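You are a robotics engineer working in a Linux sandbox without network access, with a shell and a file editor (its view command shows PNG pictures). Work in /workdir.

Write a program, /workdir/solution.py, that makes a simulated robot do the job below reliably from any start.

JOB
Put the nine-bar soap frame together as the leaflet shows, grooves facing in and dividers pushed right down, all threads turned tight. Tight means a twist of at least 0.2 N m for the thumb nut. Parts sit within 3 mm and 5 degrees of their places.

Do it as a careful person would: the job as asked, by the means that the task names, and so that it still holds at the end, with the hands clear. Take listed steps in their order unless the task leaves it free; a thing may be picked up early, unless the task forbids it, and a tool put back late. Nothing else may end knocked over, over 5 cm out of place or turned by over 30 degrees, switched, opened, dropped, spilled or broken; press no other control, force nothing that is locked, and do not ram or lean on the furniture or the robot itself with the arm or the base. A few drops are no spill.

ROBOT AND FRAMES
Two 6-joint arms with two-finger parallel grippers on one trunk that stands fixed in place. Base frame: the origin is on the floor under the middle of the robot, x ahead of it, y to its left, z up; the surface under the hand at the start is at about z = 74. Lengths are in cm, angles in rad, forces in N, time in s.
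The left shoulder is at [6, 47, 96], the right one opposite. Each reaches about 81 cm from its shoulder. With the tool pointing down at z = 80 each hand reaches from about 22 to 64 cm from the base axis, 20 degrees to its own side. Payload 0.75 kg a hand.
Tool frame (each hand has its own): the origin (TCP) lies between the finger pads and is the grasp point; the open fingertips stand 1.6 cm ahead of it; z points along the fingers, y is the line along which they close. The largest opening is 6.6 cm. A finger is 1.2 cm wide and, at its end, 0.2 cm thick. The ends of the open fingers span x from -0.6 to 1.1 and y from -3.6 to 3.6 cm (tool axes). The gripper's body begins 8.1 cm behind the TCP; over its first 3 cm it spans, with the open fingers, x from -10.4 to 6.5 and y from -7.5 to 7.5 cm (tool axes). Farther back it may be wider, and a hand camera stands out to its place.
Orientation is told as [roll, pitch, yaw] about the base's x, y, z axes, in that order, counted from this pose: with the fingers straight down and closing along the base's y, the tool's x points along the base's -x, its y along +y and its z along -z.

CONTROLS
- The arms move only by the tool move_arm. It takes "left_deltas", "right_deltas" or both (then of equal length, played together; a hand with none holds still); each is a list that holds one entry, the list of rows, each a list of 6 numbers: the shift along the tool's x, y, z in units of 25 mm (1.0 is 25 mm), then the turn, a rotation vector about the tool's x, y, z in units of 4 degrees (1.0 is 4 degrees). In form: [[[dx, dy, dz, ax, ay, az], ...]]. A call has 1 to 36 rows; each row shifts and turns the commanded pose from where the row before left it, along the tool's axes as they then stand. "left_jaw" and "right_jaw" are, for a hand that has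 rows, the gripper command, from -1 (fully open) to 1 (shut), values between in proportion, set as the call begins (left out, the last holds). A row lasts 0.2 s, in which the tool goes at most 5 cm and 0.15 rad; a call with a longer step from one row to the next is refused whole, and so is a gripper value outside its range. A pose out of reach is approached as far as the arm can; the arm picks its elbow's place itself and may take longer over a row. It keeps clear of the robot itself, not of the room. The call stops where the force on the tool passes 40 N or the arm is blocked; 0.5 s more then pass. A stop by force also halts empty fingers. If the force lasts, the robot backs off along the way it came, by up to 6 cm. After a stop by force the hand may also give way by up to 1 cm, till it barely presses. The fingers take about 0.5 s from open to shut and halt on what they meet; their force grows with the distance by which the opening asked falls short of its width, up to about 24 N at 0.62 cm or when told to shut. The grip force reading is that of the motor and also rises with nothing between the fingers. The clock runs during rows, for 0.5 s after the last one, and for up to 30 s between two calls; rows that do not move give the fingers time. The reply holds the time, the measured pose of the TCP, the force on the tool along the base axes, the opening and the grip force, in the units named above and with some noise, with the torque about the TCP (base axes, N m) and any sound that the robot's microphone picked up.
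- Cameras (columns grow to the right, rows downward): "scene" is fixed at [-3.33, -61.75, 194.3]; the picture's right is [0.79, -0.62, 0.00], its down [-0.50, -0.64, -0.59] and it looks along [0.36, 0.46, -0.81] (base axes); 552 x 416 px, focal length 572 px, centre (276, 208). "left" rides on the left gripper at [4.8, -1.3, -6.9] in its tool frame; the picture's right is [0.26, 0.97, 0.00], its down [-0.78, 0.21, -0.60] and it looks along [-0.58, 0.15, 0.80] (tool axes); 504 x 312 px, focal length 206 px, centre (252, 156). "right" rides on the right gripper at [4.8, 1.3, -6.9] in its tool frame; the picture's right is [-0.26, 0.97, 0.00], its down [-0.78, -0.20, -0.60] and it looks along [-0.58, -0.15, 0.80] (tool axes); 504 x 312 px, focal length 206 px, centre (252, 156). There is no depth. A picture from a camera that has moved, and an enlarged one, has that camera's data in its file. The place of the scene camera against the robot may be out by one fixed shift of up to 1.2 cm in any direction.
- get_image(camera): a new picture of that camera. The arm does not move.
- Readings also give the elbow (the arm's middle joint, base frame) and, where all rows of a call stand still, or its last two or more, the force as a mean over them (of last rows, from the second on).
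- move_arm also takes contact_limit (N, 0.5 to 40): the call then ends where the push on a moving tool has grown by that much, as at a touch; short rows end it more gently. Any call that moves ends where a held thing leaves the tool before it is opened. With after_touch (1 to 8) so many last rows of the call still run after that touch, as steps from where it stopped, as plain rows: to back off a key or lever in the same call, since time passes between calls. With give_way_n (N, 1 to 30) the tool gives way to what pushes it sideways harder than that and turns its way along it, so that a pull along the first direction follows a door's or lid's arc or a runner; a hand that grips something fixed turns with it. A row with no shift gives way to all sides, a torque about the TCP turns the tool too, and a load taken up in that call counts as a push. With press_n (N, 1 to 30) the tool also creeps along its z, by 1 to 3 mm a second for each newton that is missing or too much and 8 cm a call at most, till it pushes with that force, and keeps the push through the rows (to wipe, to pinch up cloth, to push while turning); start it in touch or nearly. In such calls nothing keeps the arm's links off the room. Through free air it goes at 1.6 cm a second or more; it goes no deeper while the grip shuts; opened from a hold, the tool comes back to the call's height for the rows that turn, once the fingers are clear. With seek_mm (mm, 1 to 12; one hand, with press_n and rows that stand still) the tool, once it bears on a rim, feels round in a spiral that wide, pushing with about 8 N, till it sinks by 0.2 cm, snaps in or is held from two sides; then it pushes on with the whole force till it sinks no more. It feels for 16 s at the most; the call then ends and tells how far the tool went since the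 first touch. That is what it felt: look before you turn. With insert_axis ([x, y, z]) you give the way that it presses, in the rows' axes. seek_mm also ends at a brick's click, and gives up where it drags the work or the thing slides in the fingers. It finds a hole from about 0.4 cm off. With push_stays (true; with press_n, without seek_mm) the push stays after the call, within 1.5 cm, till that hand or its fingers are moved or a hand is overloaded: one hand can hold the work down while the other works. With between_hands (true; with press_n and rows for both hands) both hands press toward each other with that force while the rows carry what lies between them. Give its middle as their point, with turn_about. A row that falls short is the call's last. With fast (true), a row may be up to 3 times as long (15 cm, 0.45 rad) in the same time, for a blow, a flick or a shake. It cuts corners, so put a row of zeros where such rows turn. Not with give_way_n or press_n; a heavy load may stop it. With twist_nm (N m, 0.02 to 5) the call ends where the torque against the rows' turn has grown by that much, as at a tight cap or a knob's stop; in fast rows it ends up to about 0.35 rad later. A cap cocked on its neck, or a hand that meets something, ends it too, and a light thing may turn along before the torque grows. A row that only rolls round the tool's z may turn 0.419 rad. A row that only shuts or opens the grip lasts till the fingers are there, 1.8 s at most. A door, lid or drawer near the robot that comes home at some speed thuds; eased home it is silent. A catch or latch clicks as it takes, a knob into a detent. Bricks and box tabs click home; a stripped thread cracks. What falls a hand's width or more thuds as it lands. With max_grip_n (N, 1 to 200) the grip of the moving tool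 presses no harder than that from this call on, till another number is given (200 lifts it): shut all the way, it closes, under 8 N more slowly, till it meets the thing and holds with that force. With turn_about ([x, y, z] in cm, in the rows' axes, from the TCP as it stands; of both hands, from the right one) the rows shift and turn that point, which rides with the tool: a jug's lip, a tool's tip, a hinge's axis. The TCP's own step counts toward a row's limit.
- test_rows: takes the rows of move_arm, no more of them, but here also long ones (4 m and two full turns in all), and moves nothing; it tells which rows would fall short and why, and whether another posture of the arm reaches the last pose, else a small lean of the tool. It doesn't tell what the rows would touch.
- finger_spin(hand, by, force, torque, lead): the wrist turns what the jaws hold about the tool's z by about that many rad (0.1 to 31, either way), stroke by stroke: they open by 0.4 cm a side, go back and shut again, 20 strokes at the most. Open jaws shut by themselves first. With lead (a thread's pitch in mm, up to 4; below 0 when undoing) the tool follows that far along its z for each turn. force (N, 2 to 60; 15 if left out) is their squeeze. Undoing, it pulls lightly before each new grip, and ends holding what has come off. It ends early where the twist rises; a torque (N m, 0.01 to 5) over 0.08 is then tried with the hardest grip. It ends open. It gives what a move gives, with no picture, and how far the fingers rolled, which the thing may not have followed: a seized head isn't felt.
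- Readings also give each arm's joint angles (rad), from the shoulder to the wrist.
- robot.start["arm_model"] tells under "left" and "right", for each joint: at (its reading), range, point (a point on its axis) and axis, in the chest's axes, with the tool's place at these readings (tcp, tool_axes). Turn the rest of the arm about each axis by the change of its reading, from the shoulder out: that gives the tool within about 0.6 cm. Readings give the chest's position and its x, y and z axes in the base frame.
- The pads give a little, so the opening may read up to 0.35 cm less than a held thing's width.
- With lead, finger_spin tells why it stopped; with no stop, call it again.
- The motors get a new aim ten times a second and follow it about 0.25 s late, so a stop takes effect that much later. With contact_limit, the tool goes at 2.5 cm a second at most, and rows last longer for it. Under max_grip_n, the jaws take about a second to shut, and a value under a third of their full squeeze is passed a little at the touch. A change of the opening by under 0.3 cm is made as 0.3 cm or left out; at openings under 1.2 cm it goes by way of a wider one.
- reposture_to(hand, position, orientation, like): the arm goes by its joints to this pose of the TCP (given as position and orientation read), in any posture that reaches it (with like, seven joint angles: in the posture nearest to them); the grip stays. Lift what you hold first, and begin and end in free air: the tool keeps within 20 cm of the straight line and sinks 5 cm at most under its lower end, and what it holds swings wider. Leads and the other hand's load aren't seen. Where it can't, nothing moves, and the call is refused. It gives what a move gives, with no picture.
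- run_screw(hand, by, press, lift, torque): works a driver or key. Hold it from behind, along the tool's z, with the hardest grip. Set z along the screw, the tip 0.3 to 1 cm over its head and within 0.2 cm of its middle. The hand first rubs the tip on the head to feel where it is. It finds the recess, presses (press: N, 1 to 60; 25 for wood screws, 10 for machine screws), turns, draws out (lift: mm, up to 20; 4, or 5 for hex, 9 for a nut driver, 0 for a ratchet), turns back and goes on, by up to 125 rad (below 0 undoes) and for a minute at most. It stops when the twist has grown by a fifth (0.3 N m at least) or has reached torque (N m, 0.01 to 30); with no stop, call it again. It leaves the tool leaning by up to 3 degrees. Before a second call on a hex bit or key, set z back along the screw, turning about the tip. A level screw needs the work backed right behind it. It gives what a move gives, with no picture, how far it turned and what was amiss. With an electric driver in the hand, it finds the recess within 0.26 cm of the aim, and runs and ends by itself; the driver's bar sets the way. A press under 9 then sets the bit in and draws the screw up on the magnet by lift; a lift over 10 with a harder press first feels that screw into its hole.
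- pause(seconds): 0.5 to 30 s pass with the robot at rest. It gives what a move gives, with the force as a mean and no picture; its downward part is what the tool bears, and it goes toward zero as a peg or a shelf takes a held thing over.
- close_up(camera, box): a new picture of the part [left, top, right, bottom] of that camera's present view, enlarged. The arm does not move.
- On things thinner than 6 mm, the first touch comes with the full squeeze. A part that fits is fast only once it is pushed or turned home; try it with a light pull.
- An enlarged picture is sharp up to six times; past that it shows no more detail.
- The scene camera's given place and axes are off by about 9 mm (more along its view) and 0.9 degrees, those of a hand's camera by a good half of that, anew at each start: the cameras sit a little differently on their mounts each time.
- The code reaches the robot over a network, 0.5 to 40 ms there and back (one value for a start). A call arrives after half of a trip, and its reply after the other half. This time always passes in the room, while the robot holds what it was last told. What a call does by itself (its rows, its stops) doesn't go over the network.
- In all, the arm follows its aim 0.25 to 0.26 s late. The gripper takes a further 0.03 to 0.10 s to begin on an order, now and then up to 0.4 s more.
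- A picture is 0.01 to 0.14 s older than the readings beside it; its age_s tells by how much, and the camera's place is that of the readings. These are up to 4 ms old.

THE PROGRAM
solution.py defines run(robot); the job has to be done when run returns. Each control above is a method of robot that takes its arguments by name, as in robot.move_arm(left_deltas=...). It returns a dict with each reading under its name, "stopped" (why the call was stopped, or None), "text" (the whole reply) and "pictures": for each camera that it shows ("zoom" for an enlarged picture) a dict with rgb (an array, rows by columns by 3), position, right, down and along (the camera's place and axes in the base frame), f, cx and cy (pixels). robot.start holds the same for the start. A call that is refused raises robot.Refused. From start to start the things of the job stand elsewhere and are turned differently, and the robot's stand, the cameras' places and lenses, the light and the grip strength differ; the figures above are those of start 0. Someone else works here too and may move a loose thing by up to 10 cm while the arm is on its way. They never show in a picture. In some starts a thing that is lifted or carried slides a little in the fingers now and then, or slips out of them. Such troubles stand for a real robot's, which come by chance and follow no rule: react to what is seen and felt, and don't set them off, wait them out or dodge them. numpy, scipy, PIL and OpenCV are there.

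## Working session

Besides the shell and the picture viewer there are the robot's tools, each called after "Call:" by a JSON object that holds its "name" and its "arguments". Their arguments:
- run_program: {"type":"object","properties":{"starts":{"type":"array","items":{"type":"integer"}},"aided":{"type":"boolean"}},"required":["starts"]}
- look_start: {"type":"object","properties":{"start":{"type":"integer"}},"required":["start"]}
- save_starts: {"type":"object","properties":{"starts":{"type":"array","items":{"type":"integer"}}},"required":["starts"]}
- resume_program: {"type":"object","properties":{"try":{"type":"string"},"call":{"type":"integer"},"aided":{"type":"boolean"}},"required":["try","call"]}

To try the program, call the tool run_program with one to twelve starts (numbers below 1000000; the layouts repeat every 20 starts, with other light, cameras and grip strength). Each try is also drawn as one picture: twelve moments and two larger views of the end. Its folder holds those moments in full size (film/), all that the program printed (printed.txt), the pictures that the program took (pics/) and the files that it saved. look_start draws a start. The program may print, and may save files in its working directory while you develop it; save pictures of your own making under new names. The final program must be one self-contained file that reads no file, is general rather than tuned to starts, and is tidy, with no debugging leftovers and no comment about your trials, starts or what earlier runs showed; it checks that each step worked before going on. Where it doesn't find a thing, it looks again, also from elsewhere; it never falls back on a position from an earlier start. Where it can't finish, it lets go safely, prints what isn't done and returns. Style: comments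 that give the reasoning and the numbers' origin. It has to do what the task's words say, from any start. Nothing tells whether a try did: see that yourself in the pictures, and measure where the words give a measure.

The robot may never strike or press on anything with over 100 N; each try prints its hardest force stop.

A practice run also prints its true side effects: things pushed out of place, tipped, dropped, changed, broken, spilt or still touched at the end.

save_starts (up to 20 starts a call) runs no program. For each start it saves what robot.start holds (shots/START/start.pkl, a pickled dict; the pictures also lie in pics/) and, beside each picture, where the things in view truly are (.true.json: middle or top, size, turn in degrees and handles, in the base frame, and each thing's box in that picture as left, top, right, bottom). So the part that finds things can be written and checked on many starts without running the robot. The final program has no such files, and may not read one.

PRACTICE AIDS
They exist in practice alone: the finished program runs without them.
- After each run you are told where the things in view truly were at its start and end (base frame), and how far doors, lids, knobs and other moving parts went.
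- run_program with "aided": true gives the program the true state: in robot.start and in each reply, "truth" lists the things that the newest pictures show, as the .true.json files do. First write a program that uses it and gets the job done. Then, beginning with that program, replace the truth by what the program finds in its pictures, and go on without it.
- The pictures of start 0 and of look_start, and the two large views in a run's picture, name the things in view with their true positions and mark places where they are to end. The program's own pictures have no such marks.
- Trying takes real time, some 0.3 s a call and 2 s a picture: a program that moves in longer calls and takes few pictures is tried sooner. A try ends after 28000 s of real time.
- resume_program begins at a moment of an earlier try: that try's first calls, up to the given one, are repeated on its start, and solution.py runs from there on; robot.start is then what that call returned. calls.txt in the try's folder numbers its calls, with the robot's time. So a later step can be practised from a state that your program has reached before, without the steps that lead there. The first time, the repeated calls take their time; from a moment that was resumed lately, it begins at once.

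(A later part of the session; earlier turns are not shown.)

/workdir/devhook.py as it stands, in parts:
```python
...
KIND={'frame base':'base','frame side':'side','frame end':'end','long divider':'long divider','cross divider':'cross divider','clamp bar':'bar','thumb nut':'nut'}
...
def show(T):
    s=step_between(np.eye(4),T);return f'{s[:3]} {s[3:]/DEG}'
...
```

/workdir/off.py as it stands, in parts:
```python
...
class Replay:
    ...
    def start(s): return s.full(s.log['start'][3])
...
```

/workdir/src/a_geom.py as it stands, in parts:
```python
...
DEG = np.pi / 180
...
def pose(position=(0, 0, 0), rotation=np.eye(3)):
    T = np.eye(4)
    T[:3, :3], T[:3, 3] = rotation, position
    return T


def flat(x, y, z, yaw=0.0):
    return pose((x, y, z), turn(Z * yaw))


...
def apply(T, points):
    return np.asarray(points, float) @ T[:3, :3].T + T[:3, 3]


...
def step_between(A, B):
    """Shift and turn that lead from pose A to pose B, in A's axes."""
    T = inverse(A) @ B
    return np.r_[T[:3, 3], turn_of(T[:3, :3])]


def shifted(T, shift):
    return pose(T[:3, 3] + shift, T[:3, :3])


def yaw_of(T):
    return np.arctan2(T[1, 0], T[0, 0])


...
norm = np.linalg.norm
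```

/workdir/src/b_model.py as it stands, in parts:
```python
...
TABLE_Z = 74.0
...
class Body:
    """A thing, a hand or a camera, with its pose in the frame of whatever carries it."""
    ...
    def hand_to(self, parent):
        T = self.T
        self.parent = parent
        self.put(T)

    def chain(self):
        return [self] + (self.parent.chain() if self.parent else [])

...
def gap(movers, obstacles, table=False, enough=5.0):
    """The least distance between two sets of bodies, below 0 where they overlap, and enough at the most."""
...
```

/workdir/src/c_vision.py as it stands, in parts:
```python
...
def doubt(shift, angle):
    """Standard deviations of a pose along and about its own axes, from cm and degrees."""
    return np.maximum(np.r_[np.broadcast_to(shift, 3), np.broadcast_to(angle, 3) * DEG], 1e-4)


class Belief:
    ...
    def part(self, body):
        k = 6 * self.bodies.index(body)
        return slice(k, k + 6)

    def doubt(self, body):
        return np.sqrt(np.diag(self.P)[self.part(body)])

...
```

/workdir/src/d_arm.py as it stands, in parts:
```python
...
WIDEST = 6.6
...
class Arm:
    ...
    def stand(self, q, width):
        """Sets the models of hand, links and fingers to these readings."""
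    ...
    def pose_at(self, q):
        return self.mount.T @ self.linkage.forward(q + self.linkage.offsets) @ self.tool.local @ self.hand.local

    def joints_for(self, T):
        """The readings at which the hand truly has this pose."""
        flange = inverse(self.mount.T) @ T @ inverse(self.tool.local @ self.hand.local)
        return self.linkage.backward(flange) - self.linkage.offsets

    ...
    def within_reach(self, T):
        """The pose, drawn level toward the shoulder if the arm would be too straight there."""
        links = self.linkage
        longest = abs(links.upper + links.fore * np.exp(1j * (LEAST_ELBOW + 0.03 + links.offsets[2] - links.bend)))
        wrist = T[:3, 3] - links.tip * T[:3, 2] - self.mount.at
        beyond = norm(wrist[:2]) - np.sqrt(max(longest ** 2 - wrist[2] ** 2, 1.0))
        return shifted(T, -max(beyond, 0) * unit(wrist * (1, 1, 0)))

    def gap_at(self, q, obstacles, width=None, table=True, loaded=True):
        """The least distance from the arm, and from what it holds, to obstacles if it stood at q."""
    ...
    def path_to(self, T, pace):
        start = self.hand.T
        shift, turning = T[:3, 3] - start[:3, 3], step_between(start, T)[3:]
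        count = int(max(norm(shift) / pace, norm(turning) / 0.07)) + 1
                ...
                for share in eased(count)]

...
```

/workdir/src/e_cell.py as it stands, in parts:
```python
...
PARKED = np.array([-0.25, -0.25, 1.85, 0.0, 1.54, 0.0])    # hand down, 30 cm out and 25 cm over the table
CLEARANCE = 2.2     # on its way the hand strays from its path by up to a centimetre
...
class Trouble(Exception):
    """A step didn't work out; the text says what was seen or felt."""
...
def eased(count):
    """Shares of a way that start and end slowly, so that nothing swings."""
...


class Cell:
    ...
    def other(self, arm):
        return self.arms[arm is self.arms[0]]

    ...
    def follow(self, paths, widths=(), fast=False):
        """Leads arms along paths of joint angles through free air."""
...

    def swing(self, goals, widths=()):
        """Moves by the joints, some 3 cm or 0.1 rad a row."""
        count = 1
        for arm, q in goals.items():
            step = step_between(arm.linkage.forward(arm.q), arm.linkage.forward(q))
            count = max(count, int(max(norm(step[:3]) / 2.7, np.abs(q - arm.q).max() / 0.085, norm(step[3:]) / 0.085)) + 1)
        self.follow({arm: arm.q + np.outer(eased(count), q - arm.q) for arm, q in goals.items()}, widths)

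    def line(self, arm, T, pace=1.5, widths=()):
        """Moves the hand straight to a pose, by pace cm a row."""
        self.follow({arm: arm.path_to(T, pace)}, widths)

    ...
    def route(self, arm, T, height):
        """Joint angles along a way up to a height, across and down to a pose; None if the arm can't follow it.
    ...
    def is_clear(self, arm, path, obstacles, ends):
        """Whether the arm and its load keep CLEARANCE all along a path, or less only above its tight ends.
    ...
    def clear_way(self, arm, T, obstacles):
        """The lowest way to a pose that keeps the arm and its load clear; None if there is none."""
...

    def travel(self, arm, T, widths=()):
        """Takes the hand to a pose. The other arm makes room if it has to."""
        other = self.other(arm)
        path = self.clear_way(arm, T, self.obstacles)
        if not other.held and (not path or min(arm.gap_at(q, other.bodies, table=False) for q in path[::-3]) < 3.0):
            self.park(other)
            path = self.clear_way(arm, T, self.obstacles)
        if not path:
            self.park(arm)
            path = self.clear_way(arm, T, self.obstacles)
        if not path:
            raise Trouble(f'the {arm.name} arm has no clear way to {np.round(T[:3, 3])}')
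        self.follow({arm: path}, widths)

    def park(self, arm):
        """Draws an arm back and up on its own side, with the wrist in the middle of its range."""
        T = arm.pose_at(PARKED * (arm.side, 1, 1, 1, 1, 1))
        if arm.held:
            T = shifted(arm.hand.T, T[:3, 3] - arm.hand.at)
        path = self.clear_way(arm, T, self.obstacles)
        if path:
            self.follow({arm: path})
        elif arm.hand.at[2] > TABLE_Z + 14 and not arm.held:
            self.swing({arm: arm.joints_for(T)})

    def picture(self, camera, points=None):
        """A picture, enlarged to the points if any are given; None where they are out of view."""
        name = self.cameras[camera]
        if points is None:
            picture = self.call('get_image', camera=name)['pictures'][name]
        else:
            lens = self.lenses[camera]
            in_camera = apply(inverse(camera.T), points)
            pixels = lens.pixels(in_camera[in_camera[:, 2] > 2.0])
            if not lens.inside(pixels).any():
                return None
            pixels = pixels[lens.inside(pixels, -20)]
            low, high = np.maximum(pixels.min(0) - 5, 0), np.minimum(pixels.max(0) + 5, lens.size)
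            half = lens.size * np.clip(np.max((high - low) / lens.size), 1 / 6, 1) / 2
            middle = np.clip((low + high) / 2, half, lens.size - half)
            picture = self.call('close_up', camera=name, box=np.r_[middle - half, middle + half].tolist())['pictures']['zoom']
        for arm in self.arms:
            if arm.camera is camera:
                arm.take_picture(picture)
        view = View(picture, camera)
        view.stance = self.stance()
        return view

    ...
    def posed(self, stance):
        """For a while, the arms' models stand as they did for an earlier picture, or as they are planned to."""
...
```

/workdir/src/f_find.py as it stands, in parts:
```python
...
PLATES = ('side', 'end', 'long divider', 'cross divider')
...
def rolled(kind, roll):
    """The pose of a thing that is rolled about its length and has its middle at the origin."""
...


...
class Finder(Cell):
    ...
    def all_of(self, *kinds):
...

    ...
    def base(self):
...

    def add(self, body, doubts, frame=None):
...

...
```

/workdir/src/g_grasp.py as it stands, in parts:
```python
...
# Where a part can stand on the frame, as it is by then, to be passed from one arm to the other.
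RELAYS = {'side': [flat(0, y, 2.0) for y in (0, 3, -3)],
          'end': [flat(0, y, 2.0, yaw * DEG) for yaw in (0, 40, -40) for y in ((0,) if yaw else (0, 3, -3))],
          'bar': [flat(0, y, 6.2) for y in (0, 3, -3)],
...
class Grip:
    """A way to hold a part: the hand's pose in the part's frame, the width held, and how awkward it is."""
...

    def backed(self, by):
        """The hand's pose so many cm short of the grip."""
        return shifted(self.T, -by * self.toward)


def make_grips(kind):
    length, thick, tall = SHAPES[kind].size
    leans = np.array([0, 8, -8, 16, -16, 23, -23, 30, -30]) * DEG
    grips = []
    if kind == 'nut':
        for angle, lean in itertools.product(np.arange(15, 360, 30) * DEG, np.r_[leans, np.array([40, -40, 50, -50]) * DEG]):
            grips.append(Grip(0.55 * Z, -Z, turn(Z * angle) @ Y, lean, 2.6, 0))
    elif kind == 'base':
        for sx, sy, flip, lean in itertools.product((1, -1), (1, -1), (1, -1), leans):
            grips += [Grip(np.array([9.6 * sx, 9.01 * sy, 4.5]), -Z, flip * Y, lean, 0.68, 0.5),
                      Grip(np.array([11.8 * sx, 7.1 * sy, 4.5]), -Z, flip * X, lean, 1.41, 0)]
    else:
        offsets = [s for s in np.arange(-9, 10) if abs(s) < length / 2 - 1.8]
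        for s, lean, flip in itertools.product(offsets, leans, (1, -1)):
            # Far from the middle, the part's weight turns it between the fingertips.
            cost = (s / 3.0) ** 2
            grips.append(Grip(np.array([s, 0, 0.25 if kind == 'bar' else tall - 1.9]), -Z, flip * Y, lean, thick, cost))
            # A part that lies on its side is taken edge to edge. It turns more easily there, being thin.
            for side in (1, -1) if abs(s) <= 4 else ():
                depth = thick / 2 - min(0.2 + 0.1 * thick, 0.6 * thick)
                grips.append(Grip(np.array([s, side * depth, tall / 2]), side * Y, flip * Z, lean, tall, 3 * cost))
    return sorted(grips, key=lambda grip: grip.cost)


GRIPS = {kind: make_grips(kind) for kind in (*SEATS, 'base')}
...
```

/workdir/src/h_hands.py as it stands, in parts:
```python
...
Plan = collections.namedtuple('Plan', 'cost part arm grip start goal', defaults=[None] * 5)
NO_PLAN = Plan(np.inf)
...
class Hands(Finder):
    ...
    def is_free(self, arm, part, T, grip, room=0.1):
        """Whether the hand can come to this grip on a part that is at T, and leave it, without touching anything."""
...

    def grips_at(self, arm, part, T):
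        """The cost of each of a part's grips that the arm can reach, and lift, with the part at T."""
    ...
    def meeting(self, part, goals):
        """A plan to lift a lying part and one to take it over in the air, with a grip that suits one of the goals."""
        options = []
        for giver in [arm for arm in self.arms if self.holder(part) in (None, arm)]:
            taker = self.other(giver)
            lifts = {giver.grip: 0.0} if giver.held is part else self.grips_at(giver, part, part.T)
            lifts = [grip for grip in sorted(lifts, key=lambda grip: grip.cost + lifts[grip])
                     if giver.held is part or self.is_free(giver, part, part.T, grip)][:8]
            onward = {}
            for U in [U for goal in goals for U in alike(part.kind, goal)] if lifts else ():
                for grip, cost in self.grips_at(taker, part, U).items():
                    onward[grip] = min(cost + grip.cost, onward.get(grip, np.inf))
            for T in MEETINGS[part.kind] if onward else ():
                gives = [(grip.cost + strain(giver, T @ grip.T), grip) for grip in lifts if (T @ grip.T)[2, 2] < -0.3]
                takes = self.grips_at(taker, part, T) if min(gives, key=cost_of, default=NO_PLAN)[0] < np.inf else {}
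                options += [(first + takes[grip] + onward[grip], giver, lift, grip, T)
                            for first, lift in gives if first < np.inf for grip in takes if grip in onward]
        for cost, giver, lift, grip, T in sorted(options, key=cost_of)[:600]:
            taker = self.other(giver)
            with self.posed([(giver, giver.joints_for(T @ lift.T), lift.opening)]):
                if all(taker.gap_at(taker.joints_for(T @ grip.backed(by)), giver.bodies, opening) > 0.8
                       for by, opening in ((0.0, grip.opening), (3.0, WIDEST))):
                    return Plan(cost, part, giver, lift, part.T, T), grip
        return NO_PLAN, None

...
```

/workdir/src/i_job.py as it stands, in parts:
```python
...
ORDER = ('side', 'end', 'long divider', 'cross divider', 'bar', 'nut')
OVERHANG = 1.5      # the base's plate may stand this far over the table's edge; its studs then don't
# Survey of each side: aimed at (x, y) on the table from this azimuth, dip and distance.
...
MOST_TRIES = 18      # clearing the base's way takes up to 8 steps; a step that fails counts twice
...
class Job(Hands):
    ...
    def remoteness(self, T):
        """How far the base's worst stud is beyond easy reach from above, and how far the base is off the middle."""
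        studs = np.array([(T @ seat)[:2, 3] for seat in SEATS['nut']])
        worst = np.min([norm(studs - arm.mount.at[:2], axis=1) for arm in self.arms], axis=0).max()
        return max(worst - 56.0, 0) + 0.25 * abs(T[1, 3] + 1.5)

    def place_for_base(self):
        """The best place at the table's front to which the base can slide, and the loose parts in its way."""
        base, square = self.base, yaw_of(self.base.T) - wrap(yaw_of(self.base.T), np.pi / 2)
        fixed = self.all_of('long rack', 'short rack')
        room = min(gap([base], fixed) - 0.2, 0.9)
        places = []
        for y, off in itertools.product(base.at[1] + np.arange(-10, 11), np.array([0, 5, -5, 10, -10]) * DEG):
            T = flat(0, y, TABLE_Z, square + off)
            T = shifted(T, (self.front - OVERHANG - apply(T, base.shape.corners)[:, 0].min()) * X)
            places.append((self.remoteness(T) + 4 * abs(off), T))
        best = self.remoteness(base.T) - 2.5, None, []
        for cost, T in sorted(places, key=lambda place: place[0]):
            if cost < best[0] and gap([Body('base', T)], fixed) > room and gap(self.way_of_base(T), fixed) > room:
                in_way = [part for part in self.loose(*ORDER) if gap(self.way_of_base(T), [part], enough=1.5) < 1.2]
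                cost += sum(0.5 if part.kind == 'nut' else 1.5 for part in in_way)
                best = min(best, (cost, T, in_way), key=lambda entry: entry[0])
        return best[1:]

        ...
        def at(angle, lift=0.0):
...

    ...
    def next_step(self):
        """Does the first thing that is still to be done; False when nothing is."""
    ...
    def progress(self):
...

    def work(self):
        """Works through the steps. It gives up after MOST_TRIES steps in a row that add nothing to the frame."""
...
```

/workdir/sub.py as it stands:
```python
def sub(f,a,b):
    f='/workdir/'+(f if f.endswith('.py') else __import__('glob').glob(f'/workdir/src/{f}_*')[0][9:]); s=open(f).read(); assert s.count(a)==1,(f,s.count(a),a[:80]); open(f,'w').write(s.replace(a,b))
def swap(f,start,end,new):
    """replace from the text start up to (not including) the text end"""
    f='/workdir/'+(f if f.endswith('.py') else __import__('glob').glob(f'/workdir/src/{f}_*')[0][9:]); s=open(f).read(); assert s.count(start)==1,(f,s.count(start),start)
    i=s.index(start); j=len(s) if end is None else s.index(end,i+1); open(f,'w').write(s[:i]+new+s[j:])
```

View /workdir/view/a.png

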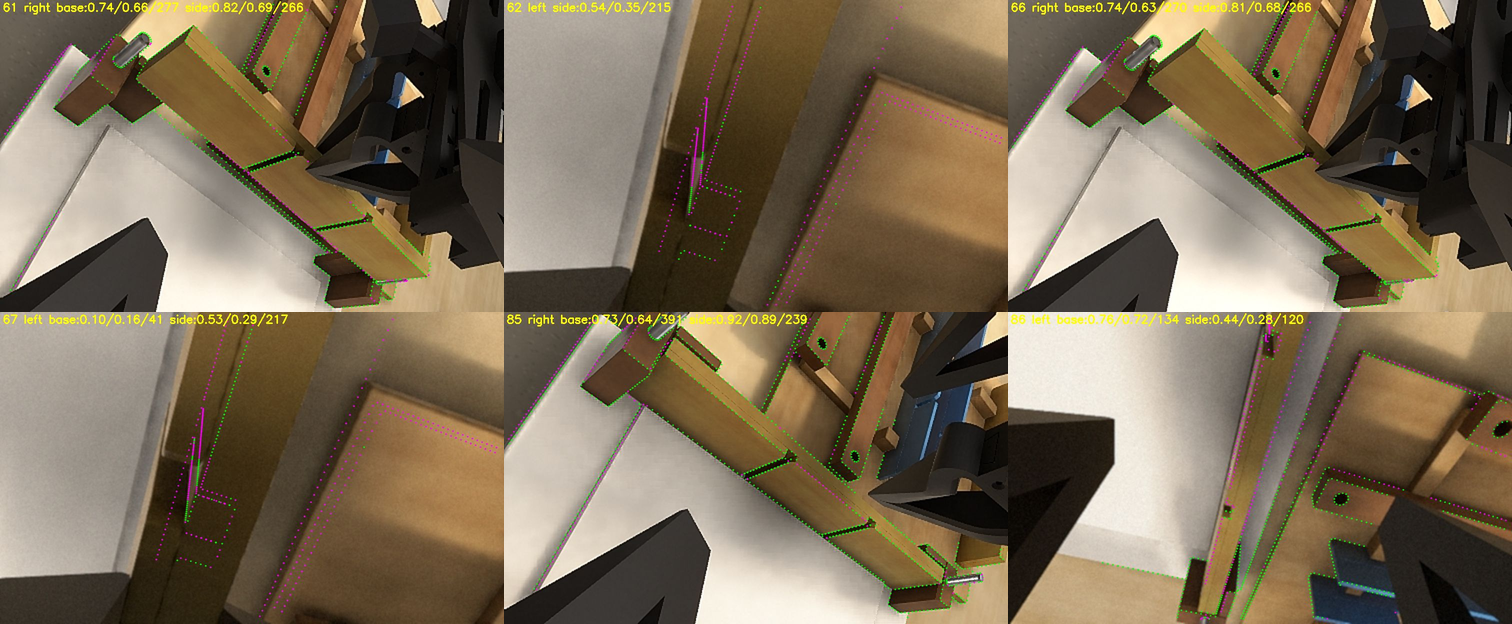

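```bash
cd /workdir && sed -n '/def truth_things/,$p' dev.py | head -50; python3 - <<'E'
from sub import *
sub('g','''RELAYS = {'side': [flat(0, y, 2.0) for y in (0, 3, -3)],
          'end': [flat(0, y, 2.0, yaw * DEG) for yaw in (0, 40, -40) for y in ((0,) if yaw else (0, 3, -3))],''','''RELAYS = {'side': [flat(0, y, 2.0, yaw) for y in (0, 3, -3) for yaw in (0, np.pi)],
          'end': [flat(0, y, 2.0, yaw * DEG) for yaw in (0, 40, 140, 180, 220, 320) for y in ((0,) if yaw % 180 else (0, 3, -3))],''')
sub('g','''    def backed(self''','''    def bodies(self, by, width):
        """Hand and fingers in the part's frame, so many cm short of the grip and open to a width."""
        T = self.backed(by)
        return [Body('hand', T), Body('finger+', T @ pose(width / 2 * Y)), Body('finger-', T @ pose(-width / 2 * Y))]

    def backed(self''')
sub('g','''-Z, flip * X, lean, 1.41, 0)]
''','''-Z, flip * X, lean, 1.41, 0)]
        grips = [grip for grip in grips if gap(grip.bodies(0.0, grip.width + 0.8), [Body('base')]) > 0.25]
''')
swap('h','''        for cost, giver, lift, grip, T in sorted(options''','''        return NO_PLAN, None''','''        apart = {}
        for cost, giver, lift, grip, T in sorted(options, key=cost_of):
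            taker, stages = self.other(giver), ((0.0, grip.opening), (3.0, WIDEST))
            if (lift, grip) not in apart:
                apart[lift, grip] = all(gap(lift.bodies(0.0, lift.opening), grip.bodies(*stage)) > 0.8 for stage in stages)
            with self.posed([(giver, giver.joints_for(T @ lift.T), lift.opening)] if apart[lift, grip] else []):
                if apart[lift, grip] and all(taker.gap_at(taker.joints_for(T @ grip.backed(by)), giver.bodies, opening) > 0.7
                                             for by, opening in stages):
                    return Plan(cost, part, giver, lift, part.T, T), grip
''')
sub('h','''            lifts = [grip for grip in sorted(lifts, key=lambda grip: grip.cost + lifts[grip])
                     if giver.held is part or self.is_free(giver, part, part.T, grip)][:8]''','''            lifts = list(itertools.islice((grip for grip in sorted(lifts, key=lambda grip: grip.cost + lifts[grip])
                                           if giver.held is part or self.is_free(giver, part, part.T, grip)), 16))''')
sub('i','''        for y, off in itertools.product(base.at[1] + np.arange(-10, 11), np.array([0, 5, -5, 10, -10]) * DEG):
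            T = flat(0, y, TABLE_Z, square + off)
            T = shifted(T, (self.front - OVERHANG - apply(T, base.shape.corners)[:, 0].min()) * X)
            places.append((self.remoteness(T) + 4 * abs(off), T))''','''        for y, off, overhang in itertools.product(base.at[1] + np.arange(-10, 11), np.array([0, 5, -5, 10, -10]) * DEG, OVERHANGS):
            T = flat(0, y, TABLE_Z, square + off)
            T = shifted(T, (self.front - overhang - apply(T, base.shape.corners)[:, 0].min()) * X)
            places.append((self.remoteness(T) + 4 * abs(off) + 0.5 * (overhang - OVERHANGS[0]), T))''')
sub('i','''OVERHANG = 1.5      # the base's plate may stand this far over the table's edge; its studs then don't''','''OVERHANGS = (1.5, 4.0)      # how far the base may stand over the table's edge; its middle stays 6 cm inside''')
sub('i','''        return max(worst - 56.0, 0) + ''','''        return max(worst - 56.0, 0) + max(worst - 62.0, 0) + ''')
E
```

```text
def truth_things(start):
    seen={}
    for c in ['scene','left','right']:
        for t in json.load(open(f'/workdir/shots/{start%20}/pics/000_{c}.true.json'))['things']: seen[(t['name'],tuple(t['centre']))]=t
    return list(seen.values())
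def truth_world(start):
    out=[]
    for t in truth_things(start):
        if t['name'] in KIND and t['tilt'] in(0,180):
            c=t['centre'];k=KIND[t['name']]
            out.append(Body(k,flat(c[0],c[1],c[2]-t['size'][2]/2,t['yaw']*DEG+(np.pi if k in('side','end') else 0))))
    for rk,k in(('long rack','long divider'),('short rack','cross divider')):
        ds=[b for b in out if b.kind==k];m=np.mean([b.at for b in ds],0);yaw=yaw_of(ds[0].T)
        r=Body(rk,flat(m[0],m[1],74,yaw)@pose((0,.2,0)));out.append(r)
    return out
```

```bash
cd /workdir && cat > dry.py <<'E'
# kinematic dry run of the whole job on true layouts: dry.py [-v] layouts...
from off import *
import json
def truth_things(start):
    seen={}
    for c in ['scene','left','right']:
        for t in json.load(open(f'/workdir/shots/{start%20}/pics/000_{c}.true.json'))['things']: seen[(t['name'],tuple(t['centre']))]=t
    return list(seen.values())
def world(start):
    ts=[t for t in truth_things(start) if t['name'] in KIND];out=[];racks={}
    for rk,k in(('long rack','long divider'),('short rack','cross divider')):
        ds=[t for t in ts if t['name']==k];m=np.mean([t['centre'] for t in ds],0)
        racks[rk]=Body(rk,flat(m[0],m[1],74,ds[0]['yaw']*DEG)@pose((0,.2,0)));out.append(racks[rk])
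    for t in ts:
        k=KIND[t['name']];tilt=t['tilt']*DEG if t['tilt']!=180 else 0
        opts=[Body(k,flat(*t['centre'],t['yaw']*DEG+(np.pi if k in('side','end') else 0)+y)@rolled(k,s*tilt)) for s in(1,-1) for y in ((0,np.pi/2) if k=='nut' else (0,))]
        b=max(opts,key=lambda b:gap([b],list(racks.values()),True))
        if k in PLATES: b.hand_to(racks['long rack' if k in('side','long divider') else 'short rack'])
        out.append(b)
    return out
PITCH=5.0
class Dry(Job):
    def __init__(s,st):
        class R: start=pickle.load(open(f'/workdir/shots/{st%20}/start.pkl','rb'))
        super().__init__(R);s.surveys=9;s.last={};s.out=[];s.moves=0;s.touch=None
        for b in world(st): s.add(b,doubt(.01,.01))
        racks=s.all_of('long rack','short rack');s.front=s.all_of('short rack')[0].at[0]-19.9
        s.keep_off=[Body('leaflet',flat(s.front+41,np.mean([r.at[1] for r in racks]),74))]
    def note(s,*a):
        if a[0] in('plan','TROUBLE','handover','tighten','HIT','base at') or V: s.out.append(' '.join(map(str,a)))
    def checkpoint(s): pass
    def call(s,*a,**k): return {}
    def play(s,aims,widths=(),rest=1,fast=False):
        s.moves+=1
        for arm,w in dict(widths).items(): arm.stand(arm.q,w)
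        for arm,own in aims.items():
            if own:
                if len(aims)==1 and not arm.held and not fast:
                    g=min(arm.gap_at(q,[b for b in s.obstacles if b.kind!='nut']) for q in own[1:-2] or own)
                    if g<-.1: s.note('HIT',round(g,1),sys._getframe(3).f_code.co_name,sys._getframe(4).f_code.co_name)
                arm.stand(own[-1],arm.width);arm.aim=own[-1]
            arm.torque=-.5*arm.hand.T[:3,2]
    def shut_on(s,arm,part,grip): arm.stand(arm.q,grip.width)
    def picture(s,*a): return None
    def look(s,*a,**k): return {}
    def sighted(s,*a): return True
    def faces_right_way(s,*a): return True
    def measure(s,*a): return [True]
    def survey(s): pass
V='-v' in sys.argv
if __name__=='__main__':
  for st in [int(a) for a in sys.argv[1:] if a[0]!='-']:
    t0=time.time();j=Dry(st);MOST_TRIES=12
    try: j.work()
    except Exception: j.out.append(traceback.format_exc()[-500:])
    costs=[l.split(' [')[0].split() for l in j.out if l.startswith('plan')]
    print(st,'done',j.progress(),'moves',j.moves,f'{time.time()-t0:.0f}s',j.base.at[:2],round(yaw_of(j.base.T)/DEG),' '.join(c[1][0]+c[-3][0].upper()+c[-2]+('' if c[-1]=='True' else '>') for c in costs),flush=True)
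    for l in dict.fromkeys(j.out):
        if V or l.startswith(('TROUBLE','HIT','Trace','handover')) or 'Error' in l: print('   ',l[:500 if 'Error' in l else 150])
E
export OPENBLAS_NUM_THREADS=1; (timeout 570 python3 dry.py 9 3 5 12 0 4 7 8 18 14 > o1.txt 2>&1 &); timeout 570 python3 dry.py 1 2 6 10 11 13 15 16 17 19 > o2.txt 2>&1; cat o1.txt o2.txt
```

```text
9 done 14 moves 331 121s [43.66 -3.7 ] -175 sL0.6 sR3.1 eR0.1 eR6.4 lL1.9 lL11.1 cR0.1 cR1.2 bL0.2 bR7.9 nR0.0 nR0.3 nR1.4 nR8.5
    handover left 6.2 [4.76 0.   4.26] [  -0. -164.   -0.] [-4.76  0.    4.26] [178.25   0.    25.05] [30.81  9.41 94.37] [-15.54 -57.99 140.  ]
    HIT -1.8 park travel
    handover left 8.5 [1.56 0.   1.82] [  -0. -172.   -0.] [-7.93  0.    1.77] [176.39   0.    35.89] [30.21  8.37 95.58] [-15.54 -57.99 140.  ]
    HIT -0.3 reach_for pick
    HIT -0.4 reach_for pick
    TROUBLE after 2 rad the nut is not tight on its bar
3 done 18 moves 415 68s [ 32.3 -14.9] -90 sL3.5 sL7.1> sR0.0 eR0.1 eR0.1 lL3.1 lL4.6 cR0.1 cR0.1 bR0.1 bR5.5 nR0.0 nR0.0 nR0.0 nR0.1
    HIT -0.5 reach_for pick
    handover left 1.4 [-1.56  0.97  0.6 ] [89.84  6.28  6.28] [2.56 0.   1.82] [  -0. -172.   -0.] [29.79  0.37 95.58] [43.95 11.78 28.43]
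    HIT -0.3 reach_for pick
    TROUBLE the left arm has no clear way to [39. -4. 85.]
    HIT -0.2 reach_for pick
    HIT -0.1 reach_for pick
    HIT -0.6 reach_for pick
    TROUBLE after 6 rad the nut is not tight on its bar
    HIT -0.1 tighten next_step
    HIT -0.2 tighten next_step
5 done 0 moves 18 6s [ 49.5 -15.5] -82 
    HIT -0.4 reach_for pick
    TROUBLE the hands cannot both reach the posts of the base
12 done 18 moves 416 76s [37.3 -1.6] -90 sL0.1 sL1.8 eR0.1 eR4.2> eL0.1 lL0.2 lL0.5 cR0.1 cR0.5 bL0.1 bR14.4> bR1.0 nL0.0 nR0.0 nR0.0 nR1.2
    HIT -0.6 reach_for pick
    handover left 2.3 [1.87 1.07 0.6 ] [89.84 -6.28 -6.28] [-2.35  0.    1.8 ] [180.   0.   0.] [30.37  8.21 95.58] [ 40.73 -23.51 -56.77]
    HIT -0.2 reach_for pick
    HIT -0.3 reach_for pick
    TROUBLE after 6 rad the nut is not tight on its bar
    HIT -0.2 tighten next_step
0 done 18 moves 449 77s [37.8  0.3] 180 sL0.1 sL4.8> sR0.1 eR0.2 eR2.5 lL0.1 lL0.6 cR0.1 cR0.5 bL0.1 bL5.6 nR0.0 nR0.4 nR0.4 nR7.4
    HIT -0.5 reach_for pick
    HIT -0.4 reach_for pick
    HIT -0.2 reach_for pick
    HIT -0.3 reach_for pick
    TROUBLE after 3 rad the nut is not tight on its bar
    TROUBLE after 2 rad the nut is not tight on its bar
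    TROUBLE after 6 rad the nut is not tight on its bar
4 done 9 moves 176 40s [35.3 -0.6] 180 sL0.1 sL5.2 eR0.2 eR1.4 lL0.1 lL0.5 cR0.0 cR0.2 bL0.1
    HIT -0.7 reach_for pick
    TROUBLE no hand can bring a bar from where it lies to where it has to go
7 done 18 moves 381 68s [35.3  0.2] 180 sL0.1 sL4.0 eR0.2 eR1.5 lL0.1 lL0.4 cR0.1 cR0.4 bL0.1 bL4.2 nR0.0 nR0.3 nR0.3 nR5.6
1 done 18 moves 390 68s [37.3 -1.5] -90 sL0.2 sL1.8 eR0.1 eR4.2> eL0.1 lL0.2 lL0.5 cR0.1 cR0.5 bL0.0 bL1.9 nR0.0 nR0.0 nR1.3 nR11.2
    HIT -0.2 reach_for pick
    HIT -0.4 reach_for pick
    HIT -0.3 reach_for pick
    HIT -0.3 back_off let_go
    TROUBLE after 6 rad the nut is not tight on its bar
    HIT -0.2 tighten next_step
2 done 18 moves 406 65s [37.3 -1.2] -90 sL0.2 sL1.7 eR0.1 eR4.1> eL0.1 lL0.1 lL0.5 cR0.1 cR0.6 bL0.0 bL1.7 nR0.0 nR0.0 nR1.4 nR4.0> nL0.0
    HIT -0.3 reach_for pick
    HIT -0.2 reach_for pick
    TROUBLE after 6 rad the nut is not tight on its bar
    HIT -0.2 tighten next_step
6 done 18 moves 413 56s [37.3 -1.5] -90 sL0.2 sL1.8 eR0.1 eR4.2> eL0.1 eL0.1 lL0.2 lL0.5 cR0.1 cR0.5 bL0.0 bL1.9 nR0.0 nR0.0 nR1.3 nR4.0> nL0.0
    HIT -0.6 reach_for pick
    TROUBLE the left arm has no clear way to [34. -2. 87.]
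    HIT -0.4 reach_for pick
    HIT -0.3 reach_for pick
    TROUBLE after 6 rad the nut is not tight on its bar
    HIT -0.2 tighten next_step
10 done 18 moves 389 67s [32.3  2.9] -90 sL0.1 sL0.1 eR0.1 eR4.2> eL0.0 eL0.0 lL0.1 lL0.1 cR0.1 cR1.5 bL0.1 bL0.1 nL0.0 nR0.0 nR0.0 nR2.6
    HIT -0.3 reach_for pick
    TROUBLE the left arm has no clear way to [33.  3. 87.]
    HIT -0.2 reach_for pick
    TROUBLE after 6 rad the nut is not tight on its bar
    HIT -0.2 tighten next_step
11 done 9 moves 190 42s [37.3 -1.6] -90 sL0.1 sL1.8 eR0.1 eR4.2> eL0.1 lL0.2 lL0.5 cR0.1 cR0.5 bL0.1
    HIT -0.6 reach_for pick
    TROUBLE no hand can bring a bar from where it lies to where it has to go
13 done 18 moves 374 57s [27.3 -1.5] -90 sL0.1 sL0.2 eR0.1 eR2.2 lL0.1 lL0.1 cR0.1 cR0.1 bL0.0 bL0.2 nR0.0 nL0.0 nR0.0 nR2.7
    HIT -0.6 reach_for pick
    HIT -0.2 reach_for pick
    HIT -0.1 reach_for pick
    TROUBLE after 6 rad the nut is not tight on its bar
15 done 18 moves 400 67s [37.3 -1.5] -90 sL0.1 sL1.8 eR0.1 eR4.2> eL0.1 lL0.2 lL0.5 cR0.1 cR0.5 bL0.0 bL1.9 nR0.0 nR0.0 nR1.3 nR4.0> nL0.0
    HIT -0.4 reach_for pick
    HIT -0.2 reach_for pick
    HIT -0.3 reach_for pick
    TROUBLE after 6 rad the nut is not tight on its bar
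    HIT -0.2 tighten next_step
16 done 18 moves 394 70s [37.3 -1.9] -90 sL0.1 sL1.9 eR0.1 eR4.2> eL0.2 lL0.2 lL0.6 cR0.1 cR0.4 bL0.1 bL2.0 nL0.0 nR0.0 nR0.0 nR1.2
    HIT -0.5 reach_for pick
    HIT -0.2 reach_for pick
    HIT -0.3 reach_for pick
    TROUBLE after 6 rad the nut is not tight on its bar
17 done 18 moves 400 72s [37.3 -1.6] -90 sL0.1 sL1.8 eR0.1 eR4.2> eL0.1 eL0.1 lL0.2 lL0.5 cR0.1 cR0.5 bL0.0 bL1.9 nR0.0 nR0.0 nR1.2 nR4.0> nL0.0
```

```bash
cd /workdir && python3 - <<'E'
from sub import *
sub('dry.py','PITCH=5.0\n','import off;off.PITCH=5.0;off.MOST_TRIES=12\n')
swap('dry.py','''                if len(aims)==1 and not arm.held''','''                arm.stand(own[-1]''','')
sub('dry.py','''    def shut_on(''','''    def follow(s,paths,widths=(),fast=False):
        for arm,path in paths.items():
            g=min(arm.gap_at(q,[b for b in s.obstacles if b.kind!='nut' and not(arm.held and (b.kind.endswith('rack') or s.base in b.chain()))],dict(widths).get(arm),table=not arm.held) for q in path)
            if g<-.05 and len(paths)==1: s.note('HIT',round(g,1),sys._getframe(2).f_code.co_name,sys._getframe(3).f_code.co_name)
        super().follow(paths,widths,fast)
    def shut_on(''')
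E
cat > t9.py <<'E'
from dry import *
j=Dry(5);base=j.base;j.next_step();goal,_=j.place_for_base()
print(len(GRIPS['base']),sorted({(g.width,round(np.arccos(-g.T[2,2])/DEG*np.sign(g.T[:2,2]@g.T[:2,3]))) for g in GRIPS['base']}))
for arm in j.arms:
    a=j.grips_at(arm,base,base.T);b=j.grips_at(arm,base,goal)
    print(arm.name,[(show(g.T),round(a[g]+b[g]+g.cost,1),j.is_free(arm,base,base.T,g),j.is_free(arm,base,goal,g)) for g in a if g in b][:8])
for st in (4,11):
    j=Dry(st)
    for bar in j.all_of('bar'):
        if bar.T[2,2]<.999:
            print(st,bar.middle,bar.T[:3,2],gap([bar],j.all_of('long rack'),True))
            L=j.arms[0];c=j.grips_at(L,bar,bar.T);print(len(c),[ (np.round(g.T[:3,3],1).tolist(),round(L.gap_at(L.joints_for(bar.T@g.T),[b for b in j.obstacles if b is not bar],g.opening),2)) for g in list(c)[:200:14]])
E
python3 t9.py
```

```text
84 [(0.68, 0), (0.68, 8), (0.68, 16), (0.68, 23), (0.68, 30), (1.41, -16), (1.41, -8), (1.41, 0), (1.41, 8), (1.41, 16), (1.41, 23), (1.41, 30)]
left []
right [('[11.8   6.75  6.05] [127.28 127.28   0.  ]', np.float64(0.6), False, True), ('[11.8   7.45  6.05] [ 127.28 -127.28    0.  ]', np.float64(0.1), False, True), ('[11.8  -7.45  6.05] [127.28 127.28   0.  ]', np.float64(0.5), True, True), ('[11.8  -6.75  6.05] [ 127.28 -127.28    0.  ]', np.float64(0.0), True, True), ('[-11.8   -7.45   6.05] [127.28 127.28   0.  ]', np.float64(0.4), True, True), ('[-11.8   -6.75   6.05] [ 127.28 -127.28    0.  ]', np.float64(0.1), True, True), ('[11.8   6.54  6.07] [-123.13 -123.13   -8.61]', np.float64(0.8), True, True), ('[11.8   7.23  6.17] [-123.13  123.13    8.61]', np.float64(0.3), False, True)]
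4 [29.3 35.  75. ] [-0.46  0.07  0.88] -0.008784213197835733
149 [([-0.6, 0.0, 1.8], np.float64(-0.14)), ([-2.1, 0.0, 2.0], np.float64(-0.14)), ([0.7, 0.0, 2.0], np.float64(-0.13)), ([2.7, 0.0, 2.0], np.float64(-0.13)), ([3.7, 0.0, 2.0], np.float64(-0.13)), ([-5.3, 0.0, 2.0], np.float64(-0.13)), ([-6.9, 0.0, 1.8], np.float64(-0.11)), ([-8.6, 0.0, 1.8], np.float64(-0.14)), ([-8.8, 0.0, 1.8], np.float64(-0.12)), ([8.9, 0.0, 1.8], np.float64(-0.11)), ([9.9, 0.0, 1.8], np.float64(-0.11))]
11 [32.  28.5 75. ] [-0.41  0.1   0.91] -0.02859099009299726
91 [([-0.6, 0.0, 1.8], np.float64(-0.06)), ([3.4, 0.0, 1.8], np.float64(-0.06)), ([2.1, 0.0, 1.8], np.float64(-0.03)), ([4.1, 0.0, 1.7], np.float64(-0.02)), ([-7.8, 0.0, 1.8], np.float64(-0.04)), ([-8.8, 0.0, 1.8], np.float64(-0.04)), ([6.9, 0.0, 1.7], np.float64(-0.02))]
```

```bash
cd /workdir && python3 - <<'E'
from sub import *
sub('g','''Grip(np.array([9.6 * sx, 9.01 * sy, 4.5]), -Z, flip * Y, lean, 0.68, 0.5)''','''Grip(np.array([11.8 * sx, 7.83 * sy, 4.5]), -Z, flip * Y, lean, 3.04, 0)''')
sub('g','''            # A part that lies on its side''','''            if kind == 'bar':
                # Where a bar leans on something, the lower finger has less room over the table.
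                grips.append(Grip(np.array([s, 0, 0.68]), -Z, flip * Y, lean, thick, cost + 2.0))
            # A part that lies on its side''')
E
cat > t9.py <<'E'
from dry import *
import off
j=Dry(6)
_t=Cell.travel
def t(self,arm,T,widths=()):
    try: _t(self,arm,T,widths)
    except Trouble as e:
        print(e,arm.q,arm.joints_for(T),arm.hand.at,self.other(arm).hand.at,arm.width,arm.gap_at(arm.q,self.obstacles),arm.gap_at(arm.joints_for(T),self.obstacles))
        for h in (86,90,95,99,105):
            p=self.route(arm,T,h);print(h,p and np.array([arm.gap_at(q,self.obstacles) for q in p]))
        raise SystemExit
Cell.travel=t
j.work()
E
python3 t9.py
```

```text
the left arm has no clear way to [34. -2. 87.] [-0.25 -0.25  1.85  0.    1.54 -0.  ] [-1.05  0.87  0.84  0.    1.43  0.53] [ 33.48  39.99 105.71] [34.3  -1.15 87.  ] 6.6 5.0 -3.803614518753502
86 [ 5.    5.    5.    5.    5.    5.    4.93  2.9   0.3  -2.06 -3.98 -3.41 -3.91 -3.95 -3.77 -3.67 -3.8 ]
90 [ 5.    5.    5.    5.    5.    5.    5.    2.82 -0.44 -2.95 -3.71 -3.75 -3.83 -3.9  -3.73 -3.73 -3.7  -3.8 ]
95 [ 5.    5.    5.    5.    5.    5.    5.    3.37 -0.2  -2.61 -3.03 -3.87 -3.55 -3.98 -3.92 -3.93 -3.8  -3.69 -3.72 -3.8 ]
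99 [ 5.    5.    5.    5.    5.    5.    5.    4.51  0.96 -0.94 -2.58 -3.94 -3.92 -3.81 -3.73 -3.95 -3.8  -3.95 -3.8  -3.77 -3.73 -3.8 ]
105 [ 5.    5.    5.    5.    5.    5.    5.    5.    3.56  2.7   1.72  0.5  -1.07 -1.58 -2.91 -3.29 -3.89 -3.61 -3.99 -3.8  -3.95 -3.74 -3.8  -3.76 -3.8 ]
```

```bash
cd /workdir && python3 - <<'E'
from sub import *
swap('e','''    def swing(self''','''    def line(self''','')
swap('e','''    def travel(self''','''    def picture(self''','''    def travel(self, arm, T, widths=()):
        """Takes the hand to a pose. The other arm makes room if it has to; failing that, both draw back first."""
        other = self.other(arm)
        path = self.clear_way(arm, T, self.obstacles)
        if path and not other.held and min(arm.gap_at(q, other.bodies, table=False) for q in path[::-3]) < 3.0:
            self.park(other)
            path = self.clear_way(arm, T, self.obstacles)
        for parked in (other, arm, other):
            if not path and self.park(parked):
                path = self.clear_way(arm, T, self.obstacles)
        if not path:
            raise Trouble(f'the {arm.name} arm has no clear way to {np.round(T[:3, 3])}')
        self.follow({arm: path}, widths)

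    def park(self, arm):
        """Draws an arm back and up on its own side, with the wrist in the middle of its range. Gives whether it moved."""
        q = PARKED * (arm.side, 1, 1, 1, 1, 1)
        T = shifted(arm.hand.T, arm.pose_at(q)[:3, 3] - arm.hand.at) if arm.held else arm.pose_at(q)
        if norm(step_between(arm.hand.T, T) * (1, 1, 1, 10, 10, 10)) < 3.0:
            return False
        path = self.clear_way(arm, T, self.obstacles)
        if not path:
            # Where the wrist can't follow a straight way, the hand goes up first and then by the joints.
            path = arm.path_to(arm.within_reach(shifted(arm.hand.T, max(TABLE_Z + 24 - arm.hand.at[2], 0) * Z)), 2.0)
            path += list(path[-1] + np.outer(eased(int(np.abs(q - path[-1]).max() / 0.07) + 2), q - path[-1]))
            if not self.is_clear(arm, path, self.obstacles, (arm.gap_at(arm.q, self.obstacles), CLEARANCE)):
                return False
        self.follow({arm: path})
        return True

''')
E
grep -n "swing(" src/*; export OPENBLAS_NUM_THREADS=1; (timeout 570 python3 dry.py 9 5 4 3 8 18 14 > o1.txt 2>&1 &); timeout 570 python3 dry.py 6 11 10 19 12 0 1 > o2.txt 2>&1; sleep 20; cat o1.txt o2.txt
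```

```text
9 done 1 moves 44 34s [43.66 -3.7 ] -175 sL0.6 sR3.1 sR3.1 sR3.1 sR3.1 sR3.1 sR3.1
    handover left 6.2 [4.76 0.   4.26] [  -0. -164.   -0.] [-4.76  0.    4.26] [178.25   0.    25.05] [30.81  9.41 94.37] [-15.54 -57.99 140.  ]
    TROUBLE the right arm has no clear way to [ 40. -12.  87.]
5 done 1 moves 77 115s [ 32.3 -14.5] -90 sL6.8 sR6.4 sR6.4 sR6.4 sR6.4
    handover left 7.3 [2.56 0.   4.27] [  -0. -172.   -0.] [-6.93  0.    4.22] [176.39   0.    35.89] [30.81  9.41 94.37] [-15.54 -57.99 140.  ]
    TROUBLE the side lies otherwise than it seemed from afar
    TROUBLE the right arm has no clear way to [24. -8. 87.]
4 done 9 moves 187 28s [35.3 -0.6] -180 sL0.1 sL5.2 eR0.2 eR1.4 lL0.1 lL0.5 cR0.0 cR0.2 bL0.1 bL6.8> bR0.1 bR0.1 bR0.1 bR0.1 bR0.1 bR0.1
    TROUBLE the right arm has no clear way to [36. -4. 88.]
3 done 18 moves 324 68s [ 32.3 -14.9] -90 sL3.5 sL7.1> sR0.0 eR0.1 eR0.1 lL3.1 lL4.6 cR0.1 cR0.1 bR0.1 bR5.5 nR0.0 nR0.0 nR0.0 nR0.1
    handover left 1.4 [-1.56  0.97  0.6 ] [89.84  6.28  6.28] [2.56 0.   1.82] [  -0. -172.   -0.] [29.79  0.37 95.58] [43.95 11.78 28.43]
8 done 1 moves 57 114s [ 35.3 -16. ] 0 sL4.1
    handover left 8.4 [1.56 0.   4.27] [  -0. -172.   -0.] [-7.93  0.    4.22] [176.39   0.    35.89] [30.81  9.41 94.37] [-15.54 -57.99 140.  ]
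    TROUBLE the right arm has no clear way to [22. -7. 97.]
18 done 1 moves 53 11s [32.8 -3.2] 0 sL0.1 sL5.6> sR0.1 sR0.1 sR0.1 sR0.1 sR0.1 sR0.1
6 done 18 moves 319 52s [37.3 -1.5] -90 sL0.2 sL1.8 eR0.1 eR4.2> eL0.1 lL0.2 lL0.5 cR0.1 cR0.5 bL0.0 bL1.9 nR0.0 nR0.0 nR1.3 nR4.0> nL0.0
11 done 18 moves 317 53s [37.3 -1.6] -90 sL0.1 sL1.8 eR0.1 eR4.2> eL0.1 lL0.2 lL0.5 cR0.1 cR0.5 bL0.1 bL3.9 nR0.0 nR0.0 nR1.2 nR4.0> nL0.0
10 done 18 moves 304 45s [32.3  2.9] -90 sL0.1 sL0.1 eR0.1 eR4.2> eL0.0 lL0.1 lL0.1 cR0.1 cR1.5 bL0.1 bL0.1 nL0.0 nR0.0 nR0.0 nR2.6
19 done 9 moves 175 64s [37.3  2.4] -90 sL0.1 sL0.7 eR0.1 eR5.2> eL0.0 lL0.1 lL0.1 cR0.1 cR3.0 bL0.1
    TROUBLE no hand can bring a bar from where it lies to where it has to go
12 done 18 moves 329 64s [37.3 -1.6] -90 sL0.1 sL1.8 eR0.1 eR4.2> eL0.1 lL0.2 lL0.5 cR0.1 cR0.5 bL0.1 bR14.4> bR1.0 nL0.0 nR0.0 nR0.0 nR1.2
    handover left 2.3 [1.87 1.07 0.6 ] [89.84 -6.28 -6.28] [-2.35  0.    1.8 ] [180.   0.   0.] [30.37  8.21 95.58] [ 40.73 -23.51 -56.77]
0 done 18 moves 302 46s [37.8  0.3] 180 sL0.1 sL4.8> sR0.1 eR0.2 eR2.5 lL0.1 lL0.6 cR0.1 cR0.5 bL0.1 bL5.6 nR0.0 nR0.4 nR0.4 nR7.4
1 done 18 moves 302 46s [37.3 -1.5] -90 sL0.2 sL1.8 eR0.1 eR4.2> eL0.1 lL0.2 lL0.5 cR0.1 cR0.5 bL0.0 bL1.9 nR0.0 nR0.0 nR1.3 nR11.2
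```

```bash
cd /workdir && sed -i 's/^j=Dry(6)/j=Dry(int(sys.argv[1]))/; s/for h in (86,90,95,99,105)/for h in (89,99)/' t9.py; export OPENBLAS_NUM_THREADS=1; python3 t9.py 18 & python3 t9.py 9; wait; python3 t9.py 4
```

```text
the right arm has no clear way to [33. -6. 87.] [ 1.36 -0.19  2.43 -0.95  0.72 -0.05] [0.98 0.57 1.39 0.   1.18 0.98] [ 22.95 -19.15  92.63] [30.24 -6.2  87.02] 6.6 0.9505087876230913 -3.7124084750412614
89 [ 0.89  0.61  0.16 -0.43 -1.12 -1.46 -1.76 -1.99 -2.62 -3.17 -3.52 -3.47 -3.78 -3.93 -3.7  -3.76 -3.72 -3.67 -3.91 -3.91 -3.93 -3.98 -3.99 -3.94 -3.75 -3.83 -3.71]
99 [ 1.07  1.37  1.77  2.15  2.77  2.72  2.56  1.92  0.82 -1.22 -2.4  -3.35 -3.94 -3.74 -3.86 -3.98 -3.56 -3.99 -3.48 -3.16 -3.23 -3.35 -3.53 -3.97 -4.   -3.07 -3.68 -3.73 -3.75 -3.91 -3.95 -3.93 -3.87
 -3.8  -3.71]
the right arm has no clear way to [ 40. -12.  87.] [0.97 0.38 1.55 0.68 0.55 0.9 ] [ 0.88  0.43  1.63 -0.25  0.9  -2.2 ] [33.43  4.42 97.39] [ 22.71   4.9  102.33] 1.1 2.476405064981911 0.6358319409249997
89 [2.53 2.68 2.93 3.07 3.32 3.33 2.89 2.28 1.78 1.43 1.76 2.44 3.26 4.36 4.92 5.   5.   5.   5.   5.   5.   5.   4.93 4.28 3.38 3.14 2.77 3.01 3.22 3.15 3.91 3.91 2.99 3.32 2.9  2.68 2.36 2.26 2.18
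 2.09 2.   1.4  0.87 0.64 0.64]
99 [ 2.49  2.55  2.37  2.42  2.43  2.89  2.52  2.01  1.31  0.7  -0.15 -0.28  0.16  0.78  1.67  2.26  3.02  3.44  4.34  5.    5.    5.    5.    3.97  3.26  3.12  2.74  2.49  2.43  1.95  1.7   1.46  2.06
  2.35  2.45  2.34  2.34  3.04  2.97  2.89  3.48  3.72  3.38  3.32  3.53  2.76  1.94  1.29  0.82  0.64  0.64]
the right arm has no clear way to [36. -4. 88.] [ 1.3  -0.13  2.27 -0.86  0.76 -0.21] [0.97 0.68 1.14 0.   1.33 0.97] [ 25.31 -16.39  95.1 ] [33.74 -3.6  89.2 ] 6.6 1.7206718932321579 -3.709908349173766
89 [ 1.63  1.31  0.83  0.18 -0.58 -1.39 -1.5  -1.93 -2.22 -2.73 -2.89 -3.27 -3.21 -3.91 -3.92 -3.97 -3.96 -3.91 -3.91 -3.81 -3.69 -3.5  -3.64 -3.77 -3.8  -3.71]
99 [ 1.81  1.92  2.26  2.48  2.81  2.61  2.01  0.73 -1.21 -3.25 -3.97 -3.47 -3.95 -3.66 -3.97 -2.64 -3.09 -3.54 -3.88 -3.87 -3.83 -3.9  -3.72 -3.55 -3.74 -3.76 -3.62 -3.98 -3.7  -3.87 -3.8  -3.78 -3.71]
```

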